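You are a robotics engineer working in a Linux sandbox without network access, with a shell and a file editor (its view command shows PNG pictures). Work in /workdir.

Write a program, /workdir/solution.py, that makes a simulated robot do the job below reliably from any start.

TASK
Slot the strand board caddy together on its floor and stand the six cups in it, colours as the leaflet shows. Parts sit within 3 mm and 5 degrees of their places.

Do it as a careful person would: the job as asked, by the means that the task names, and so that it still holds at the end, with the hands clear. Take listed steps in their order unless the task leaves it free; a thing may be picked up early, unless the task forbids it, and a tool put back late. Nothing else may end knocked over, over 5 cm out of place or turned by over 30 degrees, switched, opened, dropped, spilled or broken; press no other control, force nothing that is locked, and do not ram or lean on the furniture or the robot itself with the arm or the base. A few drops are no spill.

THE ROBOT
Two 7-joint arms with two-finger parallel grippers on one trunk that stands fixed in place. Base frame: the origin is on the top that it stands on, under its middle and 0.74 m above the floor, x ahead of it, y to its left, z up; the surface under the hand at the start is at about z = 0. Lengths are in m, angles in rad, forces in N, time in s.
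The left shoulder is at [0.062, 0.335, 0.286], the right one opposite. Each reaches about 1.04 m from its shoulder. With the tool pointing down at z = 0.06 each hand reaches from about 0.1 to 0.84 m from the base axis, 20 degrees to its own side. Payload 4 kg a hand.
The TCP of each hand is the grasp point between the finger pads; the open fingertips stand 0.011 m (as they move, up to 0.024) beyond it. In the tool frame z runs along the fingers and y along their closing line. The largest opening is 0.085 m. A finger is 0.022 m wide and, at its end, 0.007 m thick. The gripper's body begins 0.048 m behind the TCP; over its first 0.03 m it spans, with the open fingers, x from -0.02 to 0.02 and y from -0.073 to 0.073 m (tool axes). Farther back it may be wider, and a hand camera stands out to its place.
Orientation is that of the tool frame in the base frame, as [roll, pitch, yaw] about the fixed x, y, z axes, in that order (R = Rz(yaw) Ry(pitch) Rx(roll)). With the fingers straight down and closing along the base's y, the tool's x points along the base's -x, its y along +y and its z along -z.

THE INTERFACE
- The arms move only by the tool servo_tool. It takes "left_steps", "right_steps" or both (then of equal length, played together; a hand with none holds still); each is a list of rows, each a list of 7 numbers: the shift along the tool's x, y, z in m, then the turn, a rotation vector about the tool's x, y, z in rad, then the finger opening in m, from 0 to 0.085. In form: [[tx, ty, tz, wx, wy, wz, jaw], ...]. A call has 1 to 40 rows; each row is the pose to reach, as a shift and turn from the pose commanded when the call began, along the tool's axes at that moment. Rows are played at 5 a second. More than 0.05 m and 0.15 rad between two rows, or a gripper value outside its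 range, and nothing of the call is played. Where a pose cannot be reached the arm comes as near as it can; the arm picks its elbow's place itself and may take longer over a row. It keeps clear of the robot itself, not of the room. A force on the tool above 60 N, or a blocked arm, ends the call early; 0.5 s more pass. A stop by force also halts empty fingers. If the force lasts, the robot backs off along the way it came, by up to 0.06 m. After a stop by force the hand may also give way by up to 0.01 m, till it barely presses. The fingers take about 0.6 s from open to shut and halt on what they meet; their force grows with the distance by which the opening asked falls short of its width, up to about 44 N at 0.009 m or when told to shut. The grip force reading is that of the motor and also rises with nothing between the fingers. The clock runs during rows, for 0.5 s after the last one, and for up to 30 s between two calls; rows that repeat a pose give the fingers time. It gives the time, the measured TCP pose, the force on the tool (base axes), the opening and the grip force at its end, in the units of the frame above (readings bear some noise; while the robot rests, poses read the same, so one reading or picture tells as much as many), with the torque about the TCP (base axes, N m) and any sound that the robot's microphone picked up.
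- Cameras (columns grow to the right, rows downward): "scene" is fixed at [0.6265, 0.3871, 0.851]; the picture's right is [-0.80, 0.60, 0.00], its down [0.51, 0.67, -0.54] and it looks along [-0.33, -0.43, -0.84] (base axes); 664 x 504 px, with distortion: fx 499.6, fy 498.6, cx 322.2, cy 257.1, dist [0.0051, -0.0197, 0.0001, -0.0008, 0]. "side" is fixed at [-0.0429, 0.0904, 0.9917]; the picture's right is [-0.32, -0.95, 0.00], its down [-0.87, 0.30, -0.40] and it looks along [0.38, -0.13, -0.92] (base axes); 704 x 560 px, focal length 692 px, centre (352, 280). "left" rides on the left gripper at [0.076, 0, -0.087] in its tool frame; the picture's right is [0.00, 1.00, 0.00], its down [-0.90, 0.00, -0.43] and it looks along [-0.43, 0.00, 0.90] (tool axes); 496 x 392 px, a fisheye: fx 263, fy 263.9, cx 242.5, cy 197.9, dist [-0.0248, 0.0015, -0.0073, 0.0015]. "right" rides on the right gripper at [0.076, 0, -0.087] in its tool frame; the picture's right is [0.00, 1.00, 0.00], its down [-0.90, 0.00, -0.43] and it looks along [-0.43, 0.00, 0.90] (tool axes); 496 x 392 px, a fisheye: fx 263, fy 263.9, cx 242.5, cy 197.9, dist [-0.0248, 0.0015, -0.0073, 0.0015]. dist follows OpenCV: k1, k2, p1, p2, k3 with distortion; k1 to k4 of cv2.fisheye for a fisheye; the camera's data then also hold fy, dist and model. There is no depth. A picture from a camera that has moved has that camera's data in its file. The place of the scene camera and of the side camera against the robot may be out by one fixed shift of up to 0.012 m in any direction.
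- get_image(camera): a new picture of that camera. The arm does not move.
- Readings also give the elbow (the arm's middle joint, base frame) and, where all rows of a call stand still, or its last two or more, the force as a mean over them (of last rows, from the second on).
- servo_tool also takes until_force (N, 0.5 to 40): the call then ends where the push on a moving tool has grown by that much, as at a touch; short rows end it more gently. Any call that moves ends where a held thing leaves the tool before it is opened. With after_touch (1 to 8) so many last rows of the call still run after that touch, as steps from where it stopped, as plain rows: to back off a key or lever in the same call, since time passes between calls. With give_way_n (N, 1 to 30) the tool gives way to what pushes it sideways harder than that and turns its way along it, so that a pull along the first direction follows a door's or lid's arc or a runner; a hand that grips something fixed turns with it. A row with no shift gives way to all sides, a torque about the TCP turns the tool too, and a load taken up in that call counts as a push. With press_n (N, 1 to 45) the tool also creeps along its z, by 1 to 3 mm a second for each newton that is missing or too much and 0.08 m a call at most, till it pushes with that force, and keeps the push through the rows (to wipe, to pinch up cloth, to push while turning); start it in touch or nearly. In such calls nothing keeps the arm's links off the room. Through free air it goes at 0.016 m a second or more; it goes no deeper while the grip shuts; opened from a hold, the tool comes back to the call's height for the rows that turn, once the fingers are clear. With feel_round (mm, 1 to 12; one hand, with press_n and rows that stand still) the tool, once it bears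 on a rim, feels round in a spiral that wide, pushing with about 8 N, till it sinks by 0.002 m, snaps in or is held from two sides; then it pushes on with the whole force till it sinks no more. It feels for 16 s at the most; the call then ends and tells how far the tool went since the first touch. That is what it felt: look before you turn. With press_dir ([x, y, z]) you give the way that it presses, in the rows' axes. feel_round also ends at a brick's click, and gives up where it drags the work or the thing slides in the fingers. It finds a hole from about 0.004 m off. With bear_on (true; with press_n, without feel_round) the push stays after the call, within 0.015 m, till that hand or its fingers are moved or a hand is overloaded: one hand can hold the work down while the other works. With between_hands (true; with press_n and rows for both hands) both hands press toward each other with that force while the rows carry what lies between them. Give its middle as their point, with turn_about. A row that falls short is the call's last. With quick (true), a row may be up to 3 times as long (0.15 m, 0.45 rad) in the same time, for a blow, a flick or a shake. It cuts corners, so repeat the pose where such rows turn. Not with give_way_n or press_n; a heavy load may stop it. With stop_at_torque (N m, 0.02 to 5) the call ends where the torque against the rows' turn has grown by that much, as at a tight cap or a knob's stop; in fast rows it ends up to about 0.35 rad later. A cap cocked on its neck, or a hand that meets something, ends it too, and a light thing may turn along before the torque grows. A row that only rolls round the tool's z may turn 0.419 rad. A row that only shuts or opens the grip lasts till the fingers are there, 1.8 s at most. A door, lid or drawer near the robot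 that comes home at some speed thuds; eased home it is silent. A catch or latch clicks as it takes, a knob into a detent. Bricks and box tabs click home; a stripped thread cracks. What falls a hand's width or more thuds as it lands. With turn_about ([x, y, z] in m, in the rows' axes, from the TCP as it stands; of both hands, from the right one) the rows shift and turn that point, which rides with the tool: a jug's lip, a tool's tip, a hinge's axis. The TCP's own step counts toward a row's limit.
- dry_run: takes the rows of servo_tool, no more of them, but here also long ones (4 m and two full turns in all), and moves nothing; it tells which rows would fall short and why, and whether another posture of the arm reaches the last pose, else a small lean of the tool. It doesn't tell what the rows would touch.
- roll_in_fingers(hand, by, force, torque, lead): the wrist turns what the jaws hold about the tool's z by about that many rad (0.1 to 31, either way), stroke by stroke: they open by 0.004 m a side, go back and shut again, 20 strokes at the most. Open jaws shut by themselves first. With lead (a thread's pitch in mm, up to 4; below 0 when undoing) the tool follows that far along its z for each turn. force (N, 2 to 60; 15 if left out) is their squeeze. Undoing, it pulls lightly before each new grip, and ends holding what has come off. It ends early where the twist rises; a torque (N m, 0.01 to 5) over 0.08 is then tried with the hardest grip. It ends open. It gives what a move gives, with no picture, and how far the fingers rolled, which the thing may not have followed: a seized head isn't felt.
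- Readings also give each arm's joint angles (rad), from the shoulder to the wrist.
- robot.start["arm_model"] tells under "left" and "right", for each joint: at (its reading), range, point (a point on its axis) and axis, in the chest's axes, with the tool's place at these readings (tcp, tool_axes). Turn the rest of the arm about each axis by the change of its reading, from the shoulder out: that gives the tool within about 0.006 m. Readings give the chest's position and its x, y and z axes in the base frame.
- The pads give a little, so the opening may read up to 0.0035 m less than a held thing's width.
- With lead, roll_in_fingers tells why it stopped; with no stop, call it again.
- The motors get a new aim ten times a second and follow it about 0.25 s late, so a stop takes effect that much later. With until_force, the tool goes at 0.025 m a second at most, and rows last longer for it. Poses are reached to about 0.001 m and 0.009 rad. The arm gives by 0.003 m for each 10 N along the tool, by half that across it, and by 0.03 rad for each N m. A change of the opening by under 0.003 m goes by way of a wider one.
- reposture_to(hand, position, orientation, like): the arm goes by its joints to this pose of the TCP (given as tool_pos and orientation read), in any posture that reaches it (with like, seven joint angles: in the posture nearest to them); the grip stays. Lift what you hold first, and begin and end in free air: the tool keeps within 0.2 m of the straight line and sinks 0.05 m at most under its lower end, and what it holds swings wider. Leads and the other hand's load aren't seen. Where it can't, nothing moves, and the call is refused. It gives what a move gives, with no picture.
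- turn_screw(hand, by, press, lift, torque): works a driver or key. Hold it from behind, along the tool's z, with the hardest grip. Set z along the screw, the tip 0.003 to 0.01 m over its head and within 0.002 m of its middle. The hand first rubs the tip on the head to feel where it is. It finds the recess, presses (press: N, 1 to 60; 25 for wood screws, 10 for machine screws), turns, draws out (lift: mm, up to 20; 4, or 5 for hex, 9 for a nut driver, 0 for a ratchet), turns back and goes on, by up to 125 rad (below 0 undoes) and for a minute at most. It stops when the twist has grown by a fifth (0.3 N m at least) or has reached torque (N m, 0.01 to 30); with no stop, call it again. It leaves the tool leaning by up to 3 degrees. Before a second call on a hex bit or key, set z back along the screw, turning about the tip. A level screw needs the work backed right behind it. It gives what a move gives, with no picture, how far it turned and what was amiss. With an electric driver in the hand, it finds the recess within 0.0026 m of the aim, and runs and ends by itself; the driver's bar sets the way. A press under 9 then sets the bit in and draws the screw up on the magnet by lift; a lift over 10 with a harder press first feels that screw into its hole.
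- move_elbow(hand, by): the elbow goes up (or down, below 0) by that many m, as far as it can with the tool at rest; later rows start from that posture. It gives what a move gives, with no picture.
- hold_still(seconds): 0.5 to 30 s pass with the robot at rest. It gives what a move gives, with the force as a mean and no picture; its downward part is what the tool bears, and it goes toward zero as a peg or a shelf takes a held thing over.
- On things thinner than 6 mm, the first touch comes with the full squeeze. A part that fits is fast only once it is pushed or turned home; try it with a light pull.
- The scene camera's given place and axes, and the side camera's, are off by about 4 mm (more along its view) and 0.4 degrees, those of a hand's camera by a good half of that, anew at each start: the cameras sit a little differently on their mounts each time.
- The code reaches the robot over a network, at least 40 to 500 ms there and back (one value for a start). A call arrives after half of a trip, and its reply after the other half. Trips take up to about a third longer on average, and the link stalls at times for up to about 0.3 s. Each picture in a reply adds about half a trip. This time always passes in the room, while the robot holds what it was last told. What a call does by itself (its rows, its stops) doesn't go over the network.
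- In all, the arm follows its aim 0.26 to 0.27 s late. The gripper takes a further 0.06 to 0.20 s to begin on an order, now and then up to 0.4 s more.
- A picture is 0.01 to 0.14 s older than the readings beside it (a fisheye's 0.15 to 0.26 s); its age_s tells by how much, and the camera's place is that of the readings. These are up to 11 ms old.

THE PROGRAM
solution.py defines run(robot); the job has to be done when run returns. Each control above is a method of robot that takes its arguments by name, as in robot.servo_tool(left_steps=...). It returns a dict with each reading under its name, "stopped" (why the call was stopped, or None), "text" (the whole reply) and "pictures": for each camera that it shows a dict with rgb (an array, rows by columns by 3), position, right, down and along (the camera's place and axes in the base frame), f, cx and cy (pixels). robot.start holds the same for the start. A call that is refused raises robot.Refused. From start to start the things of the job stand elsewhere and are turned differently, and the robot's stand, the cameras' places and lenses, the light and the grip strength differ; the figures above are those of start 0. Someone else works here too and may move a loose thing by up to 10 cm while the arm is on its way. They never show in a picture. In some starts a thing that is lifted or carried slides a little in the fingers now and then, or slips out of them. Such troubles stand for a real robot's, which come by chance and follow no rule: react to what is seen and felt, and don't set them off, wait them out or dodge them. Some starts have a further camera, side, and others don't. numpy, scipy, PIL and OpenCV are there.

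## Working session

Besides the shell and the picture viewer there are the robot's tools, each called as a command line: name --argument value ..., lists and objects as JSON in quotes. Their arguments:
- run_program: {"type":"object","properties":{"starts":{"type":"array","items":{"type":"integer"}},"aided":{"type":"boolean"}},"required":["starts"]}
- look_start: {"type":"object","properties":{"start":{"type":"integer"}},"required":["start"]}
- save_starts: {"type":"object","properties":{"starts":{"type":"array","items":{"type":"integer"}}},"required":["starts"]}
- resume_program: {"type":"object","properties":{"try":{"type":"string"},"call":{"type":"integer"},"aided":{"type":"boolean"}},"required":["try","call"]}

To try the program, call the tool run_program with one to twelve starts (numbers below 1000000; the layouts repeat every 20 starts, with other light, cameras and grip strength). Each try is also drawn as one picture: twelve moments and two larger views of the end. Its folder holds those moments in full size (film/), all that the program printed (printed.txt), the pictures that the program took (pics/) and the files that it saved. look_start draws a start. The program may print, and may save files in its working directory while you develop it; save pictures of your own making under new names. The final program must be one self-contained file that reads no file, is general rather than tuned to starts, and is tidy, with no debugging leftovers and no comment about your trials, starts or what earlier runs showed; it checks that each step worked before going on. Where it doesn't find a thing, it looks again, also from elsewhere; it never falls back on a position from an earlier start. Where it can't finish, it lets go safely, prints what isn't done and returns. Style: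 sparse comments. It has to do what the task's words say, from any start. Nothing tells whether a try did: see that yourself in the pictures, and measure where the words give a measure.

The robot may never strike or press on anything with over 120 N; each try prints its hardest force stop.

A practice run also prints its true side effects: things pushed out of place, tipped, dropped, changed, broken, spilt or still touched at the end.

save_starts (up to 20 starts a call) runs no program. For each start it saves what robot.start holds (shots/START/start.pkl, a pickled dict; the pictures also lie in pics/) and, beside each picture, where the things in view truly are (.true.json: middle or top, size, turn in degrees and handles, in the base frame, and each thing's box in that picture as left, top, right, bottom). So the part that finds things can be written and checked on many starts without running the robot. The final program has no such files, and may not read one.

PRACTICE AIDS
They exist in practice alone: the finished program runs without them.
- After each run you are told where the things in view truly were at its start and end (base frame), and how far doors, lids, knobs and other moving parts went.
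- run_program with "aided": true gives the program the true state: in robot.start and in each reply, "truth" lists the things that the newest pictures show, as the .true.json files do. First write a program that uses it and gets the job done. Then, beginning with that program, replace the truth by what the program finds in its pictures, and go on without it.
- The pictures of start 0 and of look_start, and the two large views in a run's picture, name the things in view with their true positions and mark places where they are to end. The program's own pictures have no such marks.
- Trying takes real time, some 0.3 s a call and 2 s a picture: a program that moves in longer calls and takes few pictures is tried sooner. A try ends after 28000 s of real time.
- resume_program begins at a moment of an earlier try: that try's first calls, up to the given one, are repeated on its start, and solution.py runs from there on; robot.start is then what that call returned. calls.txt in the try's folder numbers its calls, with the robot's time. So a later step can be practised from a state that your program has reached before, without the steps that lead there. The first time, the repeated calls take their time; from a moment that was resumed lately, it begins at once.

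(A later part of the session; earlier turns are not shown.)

```bash
cd /workdir && sed -n 620,1130p final.py
```

```text
def table_tint(views):
    """The commonest tint where one camera's views meet the table."""
    points = np.array(list(itertools.product(np.arange(0.05, 0.53, 0.015), np.arange(-0.45, 0.45, 0.015), [0])))
    seen = [np.zeros((1, 2))]
    for view in views:
        smooth, tint, unseen = tints(view)
        uv = view.project(points)
        u, v = np.int32(uv[view.inside(uv)]).T
        seen.append(tint[v, u][~unseen[v, u] & (smooth[v, u].max(axis=1) < 248)])
    seen = np.vstack(seen)
    seen = seen[::1 + len(seen) // 1500]
    near = np.linalg.norm(seen[:, None] - seen, axis=2) < 0.04
    return seen[near[near.sum(axis=1).argmax()]].mean(axis=0)


def label(view):
    """Each pixel's index in LABELS; colours are judged against the table's."""
    if view.labels is None:
        smooth, tint, unseen = tints(view)
        a, b = np.moveaxis(tint - view.mount.tint, -1, 0)
        table, red = np.hypot(a + 0.01, b - 0.01) < 0.085, smooth[..., 0]
        glare = (red > 244) & (a < 0.37) & (b > -0.37)
        usual, brightest = np.percentile(np.r_[red[table & ~unseen & ~glare], 120], (50, 90))
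        unseen |= np.where(glare, brightest > 225, (smooth[..., 2] > 246) & (b < 0.26))
        pale = (a > 0.05) & (a < 0.37) & (b > -0.37) & (b < 0.13)
        tests = dict(unseen=unseen, table=table & ~glare, rack=(np.hypot(a + 0.06, b - 0.17) < 0.09) & ~glare,
                     wood=pale & (a - b > 0.17), white=glare | pale & (red > 1.25 * usual),
                     red=(a > 0.4) & (b > 0.1 - 0.25 * a), yellow=(b < -0.37) & (a < 0.45 - 0.15 * b),
                     blue=(b > 0.26) & (a < 0.08))
        view.labels = np.uint8(np.select([tests[name] for name in LABELS[:-1]], range(len(tests)), len(tests)))
    return view.labels


def labels_at(view, points):
    u, v = np.moveaxis(np.clip(np.rint(view.project(points)), 0, view.size - 1).astype(int), -1, 0)
    return label(view)[v, u]


def worth(rest=-1.0, **values):
    return np.array([0] + [values.get(name, rest) for name in LABELS[1:]], np.float32)


LOOKS_LIKE = {'wood': worth(-0.2, wood=1, white=0.8, table=-1), 'rack': worth(-0.6, rack=1, wood=0, white=0),
              'paper': worth(0.45, white=1, table=-1, rack=-1, other=0),
              **{c: worth(-0.6, table=-1, **{c: 1}) for c in COLOURS}}


def likeness(views, bodies, scene):
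    """The share of the things' expected pixels that have their colour, and the share of them that is in sight."""
    corners = np.vstack([apply(b.pose, b.shape.corners) for b in bodies])
    middle = (corners.min(axis=0) + corners.max(axis=0)) / 2
    marks = np.linspace(-1, 1, 50) * np.linalg.norm(corners - middle, axis=1).max()
    everything = bodies + [b for b in scene if b not in bodies]
    planes = np.concatenate([placed_planes(b.shape.planes, b.pose) for b in everything])
    owner = np.concatenate([[i] * len(b.shape.planes) for i, b in enumerate(everything)])
    fits = np.array([LOOKS_LIKE[b.colour] > 0.5 for b in bodies])
    good = seen = sight = 0
    for view in views:
        eye = view.pose[:3, 3]
        points = middle + lattice(marks, marks).reshape(-1, 2) @ np.linalg.svd([middle - eye])[2][1:]
        points = points[np.isfinite(first_hits(eye, points, planes[owner < len(bodies)])[0])]
        labels = labels_at(view, points)
        first = owner[first_hits(eye, points, planes)[1]]
        use = (first < len(bodies)) & (labels > 0)
        good, seen = good + fits[first[use], labels[use]].sum(), seen + use.sum()
        sight = max(sight, use.sum() / max(len(use), 1))
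    return good / max(seen, 1), sight


class Chart:
    """Views laid over one another on level planes above a part of the table."""

    def __init__(self, views, low=(-0.15, -0.95), high=(0.95, 0.85)):
        self.views, self.planes = views, {}
        self.grid = lattice(*(np.arange(a, b, CELL) for a, b in zip(low, high)))

    def evidence(self, z, values):
        if z not in self.planes:
            points = np.dstack([self.grid, np.full(self.grid.shape[:2], z)])
            self.planes[z] = np.array([labels_at(view, points) for view in self.views])
        return values[self.planes[z]].sum(axis=0) / ((self.planes[z] > 0).sum(axis=0) + 0.3).astype(np.float32)

    def bare(self):
        return self.evidence(0.0, worth(-0.25, table=1)) > 0.1

    def guesses(self, body, levels, yaws, count):
        """Likely places of a thing that keeps its height and lean: (score, pose), the best first."""
        rest = shift(*-body.pose[:2, 3]) @ body.pose
        size = np.linalg.norm(apply(rest, body.shape.corners)[:, :2], axis=1).max()
        reach = int((size + 0.03) / CELL)
        cells = lattice(*[CELL * np.arange(-reach, reach + 1)] * 2)
        values = LOOKS_LIKE[body.colour]
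        maps = [self.evidence(z, values) for z in levels] + [self.evidence(levels[0], worth(0, table=1) - (values > 0.5))]
        planes = placed_planes(body.shape.planes, rest)
        outside = [gaps(planes, np.insert(cells.reshape(-1, 2), 2, z, axis=1)).reshape(cells.shape[:2]) for z in levels]
        parts = [gap < 0.001 for gap in outside] + [(outside[0] > 0.006) & (outside[0] < 0.026)]
        shares = [0.6 / len(levels)] * len(levels) + [0.4]
        parts = [np.float32(share * part / part.sum()) for share, part in zip(shares, parts)]
        best, best_yaw = np.full(self.grid.shape[:2], -9, np.float32), np.zeros(self.grid.shape[:2])
        for yaw in yaws:
            turn = cv2.getRotationMatrix2D((reach, reach), -np.degrees(yaw), 1)
            score = sum(cv2.filter2D(image, -1, cv2.warpAffine(part, turn, part.shape), borderType=cv2.BORDER_CONSTANT)
                        for image, part in zip(maps, parts))
            best_yaw[score > best], best = yaw, np.maximum(best, score)
        found = []
        for _ in range(count):
            at = np.unravel_index(best.argmax(), best.shape)
            found.append((best[at], flat(*self.grid[at], best_yaw[at]) @ rest))
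            best[np.linalg.norm(self.grid - self.grid[at], axis=-1) < 1.2 * size] = -9
        return found


def read_pattern(views, leaflet):
    """The colours in the leaflet's picture from above: two rows of three squares, 37 mm apart."""
    across, up = np.meshgrid(np.arange(-0.23, 0.23, 0.002), np.arange(0.33, -0.02, -0.002))
    face = apply(leaflet.pose, np.dstack([across, up * 0.589, up * 0.808]))
    readings = []
    for view in views:
        labels = labels_at(view, face)
        shares = np.array([cv2.blur(np.float32(labels == LABELS.index(c)), (7, 7)) for c in COLOURS])
        squares = np.array([np.roll(shares, (-row, -column), axis=(1, 2)) for row in (0, 18) for column in (0, 18, 37)])
        between = np.roll(shares.sum(axis=0), (-9, -9), axis=(0, 1)) + np.roll(shares.sum(axis=0), (-9, -28), axis=(0, 1))
        score = squares.max(axis=1).min(axis=0) - between / 2
        row, column = np.unravel_index(score.argmax(), score.shape)
        reading = tuple(COLOURS[i] for i in squares[:, :, row, column].argmax(axis=1))
        if score.max() > 0.5 and sorted(reading) == sorted(2 * COLOURS):
            readings.append(reading)
    return max(readings, key=readings.count, default=None)


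LEVELS = {'floor': [0.011], 'rack': [0.021], 'cup': [0.058, 0.03, 0.005], 'leaflet': [0.002, 0.08]}
YAWS = {'floor': np.arange(-np.pi / 2, np.pi / 2, 0.04), 'rack': np.arange(-np.pi / 4, np.pi / 4, 0.04),
        'cup': np.arange(-np.pi / 4, np.pi / 4, 0.1), 'leaflet': np.arange(-0.28, 0.29, 0.035)}


def standing_guesses(chart, body, count):
    return chart.guesses(body, LEVELS[body.kind], YAWS[body.kind], count)


class Findings:
    """The kit and its surroundings as the first views show them."""

    def __init__(self, views):
        for mount in {view.mount for view in views}:
            mount.tint = table_tint([view for view in views if view.mount is mount])
        chart = Chart(views)
        self.missing, self.leaflets, self.cups, self.pattern = [], [], [], None
        self.floor = Body('floor', shift(z=FLOOR_TOP))
        self.rack = Body('rack', np.eye(4), colour='rack')
        self.boards = [Body(kind, rack_slot(i, kind), self.rack) for i, kind in enumerate(RACK_ORDER)]
        for body, least in ((self.floor, 0.6), (self.rack, 0.3)):
            score, body.local = standing_guesses(chart, body, 1)[0]
            self.missing += [str(body)] * int(score < least)
        turns = [self.rack.local @ flat(0, 0, k * np.pi / 2) for k in range(4)]
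        self.rack.local = max(turns, key=lambda T: likeness(views, [Body('handle', T @ self.boards[-1].local)], [])[0])
        for colour in COLOURS:
            for score, T in standing_guesses(chart, Body('cup', np.eye(4), colour=colour), 2):
                self.cups.append(Body('cup', T, colour=colour))
                self.missing += [f'{colour} cup'] * int(score < 0.42 or likeness(views, self.cups[-1:], [])[0] < 0.55)
        for score, T in standing_guesses(chart, Body('leaflet', flat(0, 0, -np.pi / 2), colour='paper'), 3):
            leaflet = Body('leaflet', T, colour='paper')
            new = all(apart(T, b.pose)[0] > 0.4 for b in self.leaflets)
            if new and score > 0.2 and likeness(views, [leaflet], [])[0] > 0.42:
                self.leaflets.append(leaflet)
                self.pattern = self.pattern or read_pattern(views, leaflet)
        self.missing += ['colour pattern'] * (self.pattern is None)
        bare = chart.bare()
        ahead, left = chart.grid[0, bare.sum(axis=0) > 25, 0], chart.grid[bare.sum(axis=1) > 50, 0, 1]
        self.table = np.array([ahead.max(), left.max()]) - 0.015
        for body in [self.floor, self.rack] + self.cups:
            corners = apply(body.pose, body.shape.corners)[:, :2]
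            outline = corners + 0.015 * unit(corners - body.pose[:2, 3])
            bare = cv2.fillConvexPoly(np.uint8(bare), cv2.convexHull(np.int32((outline - chart.grid[0, 0]) / CELL)), 1)
        self.corner, self.clearance = chart.grid[0, 0], CELL * cv2.distanceTransform(bare, cv2.DIST_L2, 5)

    def bare_round(self, x, y):
        """How far the table is bare round a point, the kit's own parts aside."""
        cell = np.int32((np.array([x, y]) - self.corner) / CELL)[::-1]
        return self.clearance[tuple(np.clip(cell, 0, np.array(self.clearance.shape) - 1))]


# ---------------------------------------------------------------- finding what has fallen

ANY_WAY = np.array([0.01, 0.01, 0.01, 0.15, 0.15, 0.15])


def distance_to(body, points):
    return gaps(body.shape.planes, apply(inv(body.pose), points))


class Relief:
    """Depths of the wood that two views, side by side, both show."""
    FOCAL, HALF, NEAREST, RANGE = 330.0, 250, 24, 112

    def __init__(self, views, spot):
        self.view, eyes = views[0], [view.pose[:3, 3] for view in views]
        across, sight = unit(eyes[1] - eyes[0]), spot - np.mean(eyes, axis=0)
        along = unit(sight - across * (sight @ across))
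        self.axes, self.eye = np.c_[across, np.cross(along, across), along], eyes[0]
        spare = self.NEAREST + self.RANGE
        u, v = np.meshgrid(np.arange(-self.HALF - spare, self.HALF), np.arange(-self.HALF, self.HALF))
        rays = np.dstack([u + 30, v, np.full(u.shape, self.FOCAL)]) @ self.axes.T / self.FOCAL
        pictures = [np.uint8(view.sample(view.rgb, view.project(eye + rays))) for view, eye in zip(views, eyes)]
        matcher = cv2.StereoSGBM_create(self.NEAREST, self.RANGE, 5, P1=400, P2=2400, disp12MaxDiff=1, preFilterCap=31,
                                        uniquenessRatio=12, speckleWindowSize=120, speckleRange=1,
                                        mode=cv2.STEREO_SGBM_MODE_HH)
        parallax, rays = matcher.compute(*pictures)[:, spare:] / 16, rays[:, spare:]
        depth = self.FOCAL * np.linalg.norm(eyes[1] - eyes[0]) / np.maximum(parallax, 1)
        points = self.eye + rays * depth[..., None]
        wood = np.all([np.isin(labels_at(view, points), (3, 4)) for view in views], axis=0)
        good = wood & (parallax > self.NEAREST) & (np.abs(points[..., 2] - 0.07) < 0.075)
        self.depth, self.points = np.where(good, depth, 0), points[good]

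    def sees_past(self, points):
        """Whether the sight goes on beyond these points."""
        local = (points - self.eye) @ self.axes
        pixels = local[..., :2] / np.maximum(local[..., 2:], 0.01) * self.FOCAL + (self.HALF - 29.5, self.HALF + 0.5)
        u, v = np.moveaxis(np.clip(np.int32(pixels) + 1, 0, 2 * self.HALF + 1), -1, 0)
        beyond = np.pad(self.depth, 1)[v, u] > local[..., 2] + 0.003
        labels = labels_at(self.view, points)
        return beyond | (labels == 1) | ((labels == 2) & (points[..., 2] > RACK_TOP))


def stray_points(reliefs, scene, spot):
    """Wood that no known thing accounts for."""
    points = np.vstack([relief.points for relief in reliefs])
    points = points[np.unique((points / 0.002).round(), axis=0, return_index=True)[1]]
    points = points[(points[:, 2] > 0.003) & (np.linalg.norm(points[:, :2] - spot[:2], axis=1) < 0.3)]
    for body in scene:
        points = points[distance_to(body, points) > (0.03 if body.kind == 'leaflet' else 0.003)]
    return points


def plane_guesses(points, eye):
    """Frames whose x-z plane may be the middle plane of a board among these points."""
    chance, rest = np.random.default_rng(0), points
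    for _ in range(3):
        if len(rest) < 50:
            break
        a, b, c = rest[np.array([chance.choice(len(rest), 3, replace=False) for _ in range(500)]).T]
        normals, few = unit(np.cross(b - a, c - a)), rest[::len(rest) // 1500 + 1]
        best = (np.abs(few @ normals.T - (a * normals).sum(axis=1)) < 0.0015).sum(axis=0).argmax()
        face = rest[np.abs((rest - a[best]) @ normals[best]) < 0.002]
        middle = np.median(face, axis=0)
        axes = np.linalg.svd(face - face.mean(axis=0), full_matrices=False)[2]
        out = axes[2] * np.sign((eye - middle) @ axes[2])
        T = frame(middle - out * ((middle - face.mean(axis=0)) @ out + THICK / 2))
        T[:3, :3] = np.c_[axes[0], out, np.cross(axes[0], out)]
        yield T
        yield T @ frame(turn=(np.pi / 2, 0, 0))
        rest = rest[np.abs((rest - a[best]) @ normals[best]) > 0.003]
    a, b = points[chance.integers(len(points), size=(2, 300))]
    off = np.linalg.norm(np.cross(points[::len(points) // 800 + 1, None] - a, unit(b - a)), axis=2)
    best = ((off < 0.005).sum(axis=0) * (np.linalg.norm(b - a, axis=1) > 0.04)).argmax()
    strip = points[np.linalg.norm(np.cross(points - a[best], unit(b - a)[best]), axis=1) < 0.007]
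    way = np.linalg.svd(strip - strip.mean(axis=0), full_matrices=False)[2][0]
    line = frame(strip.mean(axis=0), (0, 0, np.arctan2(way[1], way[0]))) @ frame(turn=(0, -np.arcsin(way[2]), 0))
    for roll in np.arange(-0.75, 0.76, 0.25):
        yield line @ frame(turn=(roll, 0, 0))


def match_outlines(body, planes, points, reliefs):
    """For each plane, the score and the best pose of a board within it."""
    cell, size, angles = 0.002, 240, np.radians(np.arange(0, 360, 3))
    marks = cell * (np.arange(size) - size // 2)
    x, z = np.meshgrid(marks, marks)
    middle = shift(*body.shape.middle)
    centred = Body(body.kind, inv(middle))
    inside = np.float32([distance_to(centred, row) < 0.0005 for row in np.dstack([x, 0 * x, z])])
    turned = (cv2.warpAffine(inside, cv2.getRotationMatrix2D((size // 2,) * 2, np.degrees(a), 1), x.shape) for a in angles)
    spectra = [np.conj(np.fft.rfft2(np.fft.ifftshift(outline))) for outline in turned]
    for plane in planes:
        faces = [apply(plane, np.dstack([x, 0 * x + y, z])) for y in (-0.003, 0.003)]
        local = apply(inv(plane), points)
        within = (np.abs(local[:, 1]) < 0.0065) & (np.abs(local).max(axis=1) < marks[-1])
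        at = np.int32(local[within, ::2] / cell + size // 2 + 0.5)
        image = np.zeros(x.shape, np.float32)
        image[at[:, 1], at[:, 0]] = 1
        image -= 1.5 * np.mean([relief.sees_past(face) for relief in reliefs for face in faces], axis=0)
        image -= 0.05 + (np.maximum(*faces)[..., 2] < 0)
        spectrum = np.fft.rfft2(image)
        peaks = (cv2.minMaxLoc(np.fft.irfft2(outline * spectrum))[1::2] for outline in spectra)
        (score, (column, row)), angle = max(zip(peaks, angles))
        yield score, plane @ frame((marks[column], 0, marks[row]), (0, angle, 0)) @ inv(middle)


def find_board(body, pairs, scene, spot):
    """Set a board to where it lies in these pairs of views; gives how sure that is, from 0 to 2."""
    views, reliefs = [view for pair in pairs for view in pair], [Relief(pair, spot) for pair in pairs]
    points = stray_points(reliefs, scene, spot)
    if len(points) < 150:
        return 0
    planes = plane_guesses(points, np.mean([relief.eye for relief in reliefs], axis=0))
    guesses, found = match_outlines(body, planes, points, reliefs), []
    for score, body.local in sorted(guesses, key=lambda guess: -guess[0])[:4]:
        fit = Fit(views, [body], scene, {body: ANY_WAY}, ROUGH[1:])
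        share = np.mean(np.abs(distance_to(body, points)) < 0.0025)
        found.append((fit.agreement()[0] + share, body.local))
    score, body.local = max(found, key=lambda guess: guess[0])
    return score


def silhouette(view, body):
    mask = np.zeros(view.rgb.shape[:2], np.uint8)
    corners = apply(body.pose, body.shape.corners)
    points = np.vstack([corners[:, None] * f + corners * (1 - f) for f in (0.25, 0.5)]).reshape(-1, 3)
    return cv2.fillConvexPoly(mask, cv2.convexHull(np.int32(view.project(points) + 0.5)), 1)


def find_cup(body, pairs, scene, spot):
    """Set a cup to where it lies in these pairs of views; gives how sure that is, from 0 to 2."""
    views, images = [view for pair in pairs for view in pair], []
    for view in views:
        image = worth(-0.4, table=-1, **{body.colour: 1})[label(view)]
        for other in scene:
            if other.colour in (body.colour, 'paper'):
                image[(cv2.dilate(silhouette(view, other), np.ones((5, 5))) > 0) & (image > 0)] = 0
        images.append(image)
    marks = np.arange(-0.28, 0.28, 0.005)
    grid = lattice(spot[0] + marks, spot[1] + marks, np.arange(0.025, 0.12, 0.007))
    votes = sum(view.sample(cv2.blur(image, (31, 31)), view.project(grid)) for view, image in zip(views, images))
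    centre, middle = grid[np.unravel_index(votes.argmax(), votes.shape)], shift(z=CUP_TOP / 2)

    def cover(T):
        body.local = T @ inv(middle)
        return sum(cv2.sumElems(image * silhouette(view, body))[0] for view, image in zip(views, images))

    def climb(T):
        best = cover(T)
        for size in (0.008, 0.004, 0.004, 0.002):
            for step in size * np.vstack([np.eye(6), -np.eye(6)]) * (1, 1, 1, 30, 30, 30):
                while (score := cover(nudged := shift(*step[:3]) @ T @ frame(turn=step[3:]))) > best:
                    best, T = score, nudged
        return best, T
    turns = [frame(centre, turn) for turn in itertools.product((-0.5, 0, 0.5), (-0.5, 0, 0.5), (-0.5, 0, 0.5))]
    block = max((climb(T) for T in sorted(turns, key=cover)[-3:]), key=lambda guess: guess[0])[1]
    found = []
    for turn in np.pi / 2 * np.array([(0, 0, 0), (1, 0, 0), (-1, 0, 0), (0, 1, 0), (0, -1, 0), (2, 0, 0)]):
        body.local = climb(block @ frame(turn=turn))[1] @ inv(middle)
        fit = Fit(views, [body], scene, {body: ANY_WAY}, ROUGH[1:])
        sunk = min(0, apply(body.local, body.shape.corners)[:, 2].min() + 0.004)
        found.append((fit.agreement()[0] + likeness(views, [body], scene)[0] + 20 * sunk, body.local))
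    score, pose = max(found, key=lambda guess: guess[0])
    body.local = max((pose @ flat(0, 0, turn) for turn in body.turns), key=lambda T: T[2, 1])
    return score


# ---------------------------------------------------------------- arms

HAND_LENGTH, SAG = 0.3095, 0.012
POLE = [((0, 0, 0.1), (-0.14, 0, 0.57), 0.022), ((-0.14, 0, 0.57), (-0.13, 0, 0.8), 0.03),
        ((-0.11, -0.03, 0.84), (-0.11, 0.03, 0.84), 0.07)]


class Arm:
    def __init__(self, name, start):
        model, chest = start['arm_model'][name], np.array(start['chest position'])
        self.name, self.sign = name, np.sign(-model['axis'][6][2] * model['tool_axes'][2][2])
        self.zero, self.limits = np.array(model['at']), np.array(model['range'])
        self.points, self.axes = np.array(model['point']) + chest, unit(np.array(model['axis']))
        self.home = frame(model['tcp'] + chest, Rotation.from_matrix(np.array(model['tool_axes']).T).as_rotvec())
        self.shoulder = np.r_[self.points[0, :2], self.points[1, 2]]
        self.mount, self.jaw, self.held, self.grip, self.grain = Mount(), 0.085, None, None, None
        self.update(start)
        self.aim, self.camera = self.pose, inv(self.pose) @ camera_pose(start['pictures'][name])
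        inward = -0.15 * np.sign(self.shoulder[1])
        self.ready = self.from_polar(0.36, inward, 0.42, 0, 0, 0)
        self.parked = self.from_polar(0.2, inward, 0.82, 0, 0, 1.25)
        q = np.array([0, 0.3, 0, 1.5, 0, 1.34, 0])
        self.ready_joints = self.elbow_up(self.reach(q, self.sweep(q, self.forward(q)[0], self.ready)))
        self.park_joints = self.reach(self.ready_joints, self.sweep(self.ready_joints, self.ready, self.parked))

    def update(self, reply):
        def get(key):
            return np.array(reply[f'{self.name}_{key}'], float)
        self.pose = frame(get('tool_pos'), Rotation.from_euler('xyz', get('orientation')).as_rotvec())
        self.joints, self.opening = get('joint angles'), float(get('opening'))

    def forward(self, q):
        turns = Rotation.from_rotvec(self.axes * (q - self.zero)[:, None]).as_matrix()
        T, points, axes = np.eye(4), np.zeros((7, 3)), np.zeros((7, 3))
        for i in range(7):
            points[i], axes[i] = T[:3, :3] @ self.points[i] + T[:3, 3], T[:3, :3] @ self.axes[i]
            T[:3, :3] = T[:3, :3] @ turns[i]
            T[:3, 3] = points[i] - T[:3, :3] @ self.points[i]
        return T @ self.home, points, axes

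    @staticmethod
    def jacobian(T, points, axes):
        return np.vstack([np.cross(axes, T[:3, 3] - points).T, axes.T])

    def in_range(self, q, spare=0.0):
        room = np.minimum(q - self.limits[:, 0], self.limits[:, 1] - q) - spare
        return np.all(room > (0.15, 0.1, 0.15, 0.02, 0.15, 0.05, 0.15)) and q[3] > 0.3 + 3 * spare

    def follow(self, q, goal):
        """The joints after a short move by least joint motion, as the arm makes it; None if out of range."""
        for _ in range(8):
            T, points, axes = self.forward(q)
            error = np.r_[goal[:3, 3] - T[:3, 3], Rotation.from_matrix(goal[:3, :3] @ T[:3, :3].T).as_rotvec()]
            if np.abs(error).max() < 5e-4:
                return q if self.in_range(q) else None
            J = self.jacobian(T, points, axes)
            q = q + J.T @ np.linalg.solve(J @ J.T + 1e-4 * np.eye(6), error)
        return None

    def elbow(self, q):
        return self.forward(q)[1][3]

    def elbow_up(self, q):
        """The posture for the same tool pose with the elbow at its highest."""
        goal = self.forward(q)[0]
        for _ in range(40):
            way = 0.12 * np.linalg.svd(self.jacobian(*self.forward(q)))[2][-1]
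            near = [p for p in (self.follow(q + way, goal), self.follow(q - way, goal)) if p is not None]
            best = max([q] + near, key=lambda p: self.elbow(p)[2])
            if best is q:
                break
            q = best
        return q

    def capsules(self, q):
        """Column, upper arm, forearm, wrist and hand."""
        T, p, _ = self.forward(q)
        return [(self.shoulder * (1, 1, 0), self.shoulder, 0.048), (p[1], p[3], 0.055), (p[3], p[5], 0.05),
                (p[5], apply(T, (0, 0, -0.15)), 0.048), (apply(T, (0.015, 0, -0.15)), apply(T, (0.015, 0, -0.05)), 0.085)]

    def polar(self, T):
        """Wrist radius and bearing from the shoulder, tool height, tool yaw against the bearing, and tool lean."""
        wrist = apply(T, (0, 0, -HAND_LENGTH)) - self.shoulder
        bearing = np.arctan2(wrist[1], wrist[0])
        axis = np.cross((0, 0, -1), T[:3, 2])
        lean = unit(axis) * np.arctan2(np.linalg.norm(axis), -T[2, 2])
        upright = frame(turn=-lean) @ T
        return np.r_[np.hypot(*wrist[:2]), bearing, T[2, 3], wrap(heading(upright) - bearing), (lean @ upright[:3, :3])[:2]]

    def from_polar(self, radius, bearing, z, yaw, *lean):
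        T = flat(0, 0, bearing + yaw) @ DOWN @ frame(turn=(*lean, 0))
        T[:3, 3] = self.shoulder + radius * np.array([np.cos(bearing), np.sin(bearing), 0]) + HAND_LENGTH * T[:3, 2]
        T[2, 3] = z
        return T

    def sweep(self, q, start, goal, bulge=0.0, step=0.04, turn=0.13, upright=False):
        """Poses round the shoulder, with the tool turning the way that the wrist allows, maybe upright at half way."""
        a, b = self.polar(start), self.polar(goal)
        a[3] = self.sign * q[6] + wrap(a[3] - self.sign * q[6])
        out = np.r_[4 * bulge, 0, 0, 0, -2 * upright * (a + b)[4:]]
        return paced(lambda f: self.from_polar(*(a + f * (b - a) + f * (1 - f) * out)), step, turn)

    def reach(self, q, poses):
        for T in poses:
            q = None if q is None else self.follow(q, T)
        return q

    def strain(self, T):
        """A rough cost of a tool pose; infinite where it is out of reach."""
        radius, bearing, _, yaw, *lean = self.polar(T)
        span = np.linalg.norm(apply(T, (0, 0, -HAND_LENGTH)) - self.shoulder)
        if not 0.256 < span < 0.715 or radius < 0.12 or abs(yaw) > 2.85 or abs(bearing) > 2.2 or T[2, 2] > 0.1:
            return np.inf
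        other_column = np.linalg.norm(apply(T, gripper(0.04)[1][::4])[:, :2] - self.shoulder[:2] * (1, -1), axis=1).min()
        excess = np.maximum(0, [(0.31 - span) / 0.05, (span - 0.64) / 0.07, (abs(yaw) - 2.0) / 0.7, np.hypot(*lean) - 0.3,
                                (0.076 - other_column) / 0.007])
        return excess @ excess


def raised(T, dz):
    return shift(z=dz) @ T


def blend(A, B):
    turn = twist(inv(A) @ B)
    return lambda f: A @ frame(f * turn[:3], f * turn[3:])


def paced(way, step, turn):
    """Poses along way(0..1), at most step and turn apart, eased in and out."""
    marks = np.linspace(0, 1, 13)
    poses = [way(f) for f in marks]
    strides = np.array([apart(a, b) for a, b in zip(poses, poses[1:])])
    effort = np.r_[0, np.cumsum(np.maximum(strides[:, 0] / step, strides[:, 1] / turn))]
    if effort[-1] < 1e-3:
        return []
    for n in itertools.count(1):
        pace = np.minimum(1, np.minimum(np.arange(1, n + 1), np.arange(n, 0, -1)) / 2.5)
        if pace.sum() >= effort[-1]:
            return [way(f) for f in np.interp(np.cumsum(pace) / pace.sum(), effort / effort[-1], marks)]


def straight(A, B, step=0.03, turn=0.1):
    return paced(blend(A, B), step, turn)


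def segment_gap(points, a, b):
    a, along = np.asarray(a, float), np.subtract(b, a)
    t = np.clip((points - a) @ along / (along @ along), 0, 1)
    return np.linalg.norm(points - a - t[:, None] * along, axis=1)


class Room:
    """What one arm must keep clear of. Plans are made with room to spare."""

    def __init__(self, bodies, capsules, walls, spare=False):
        self.spare = spare
        self.bodies = [(placed_planes(b.shape.planes, b.pose), apply(b.pose, b.shape.corners)) for b in bodies]
        self.bodies = [(planes, c.min(axis=0), c.max(axis=0)) for planes, c in self.bodies]
        self.capsules, self.walls = POLE + capsules, walls
        self.other_arm = [(a, b, radius + 0.007) for a, b, radius in capsules]

    def gap(self, points, within):
        best = min(points[:, 2].min() + 0.002, (self.walls - points[:, :2]).min())
```

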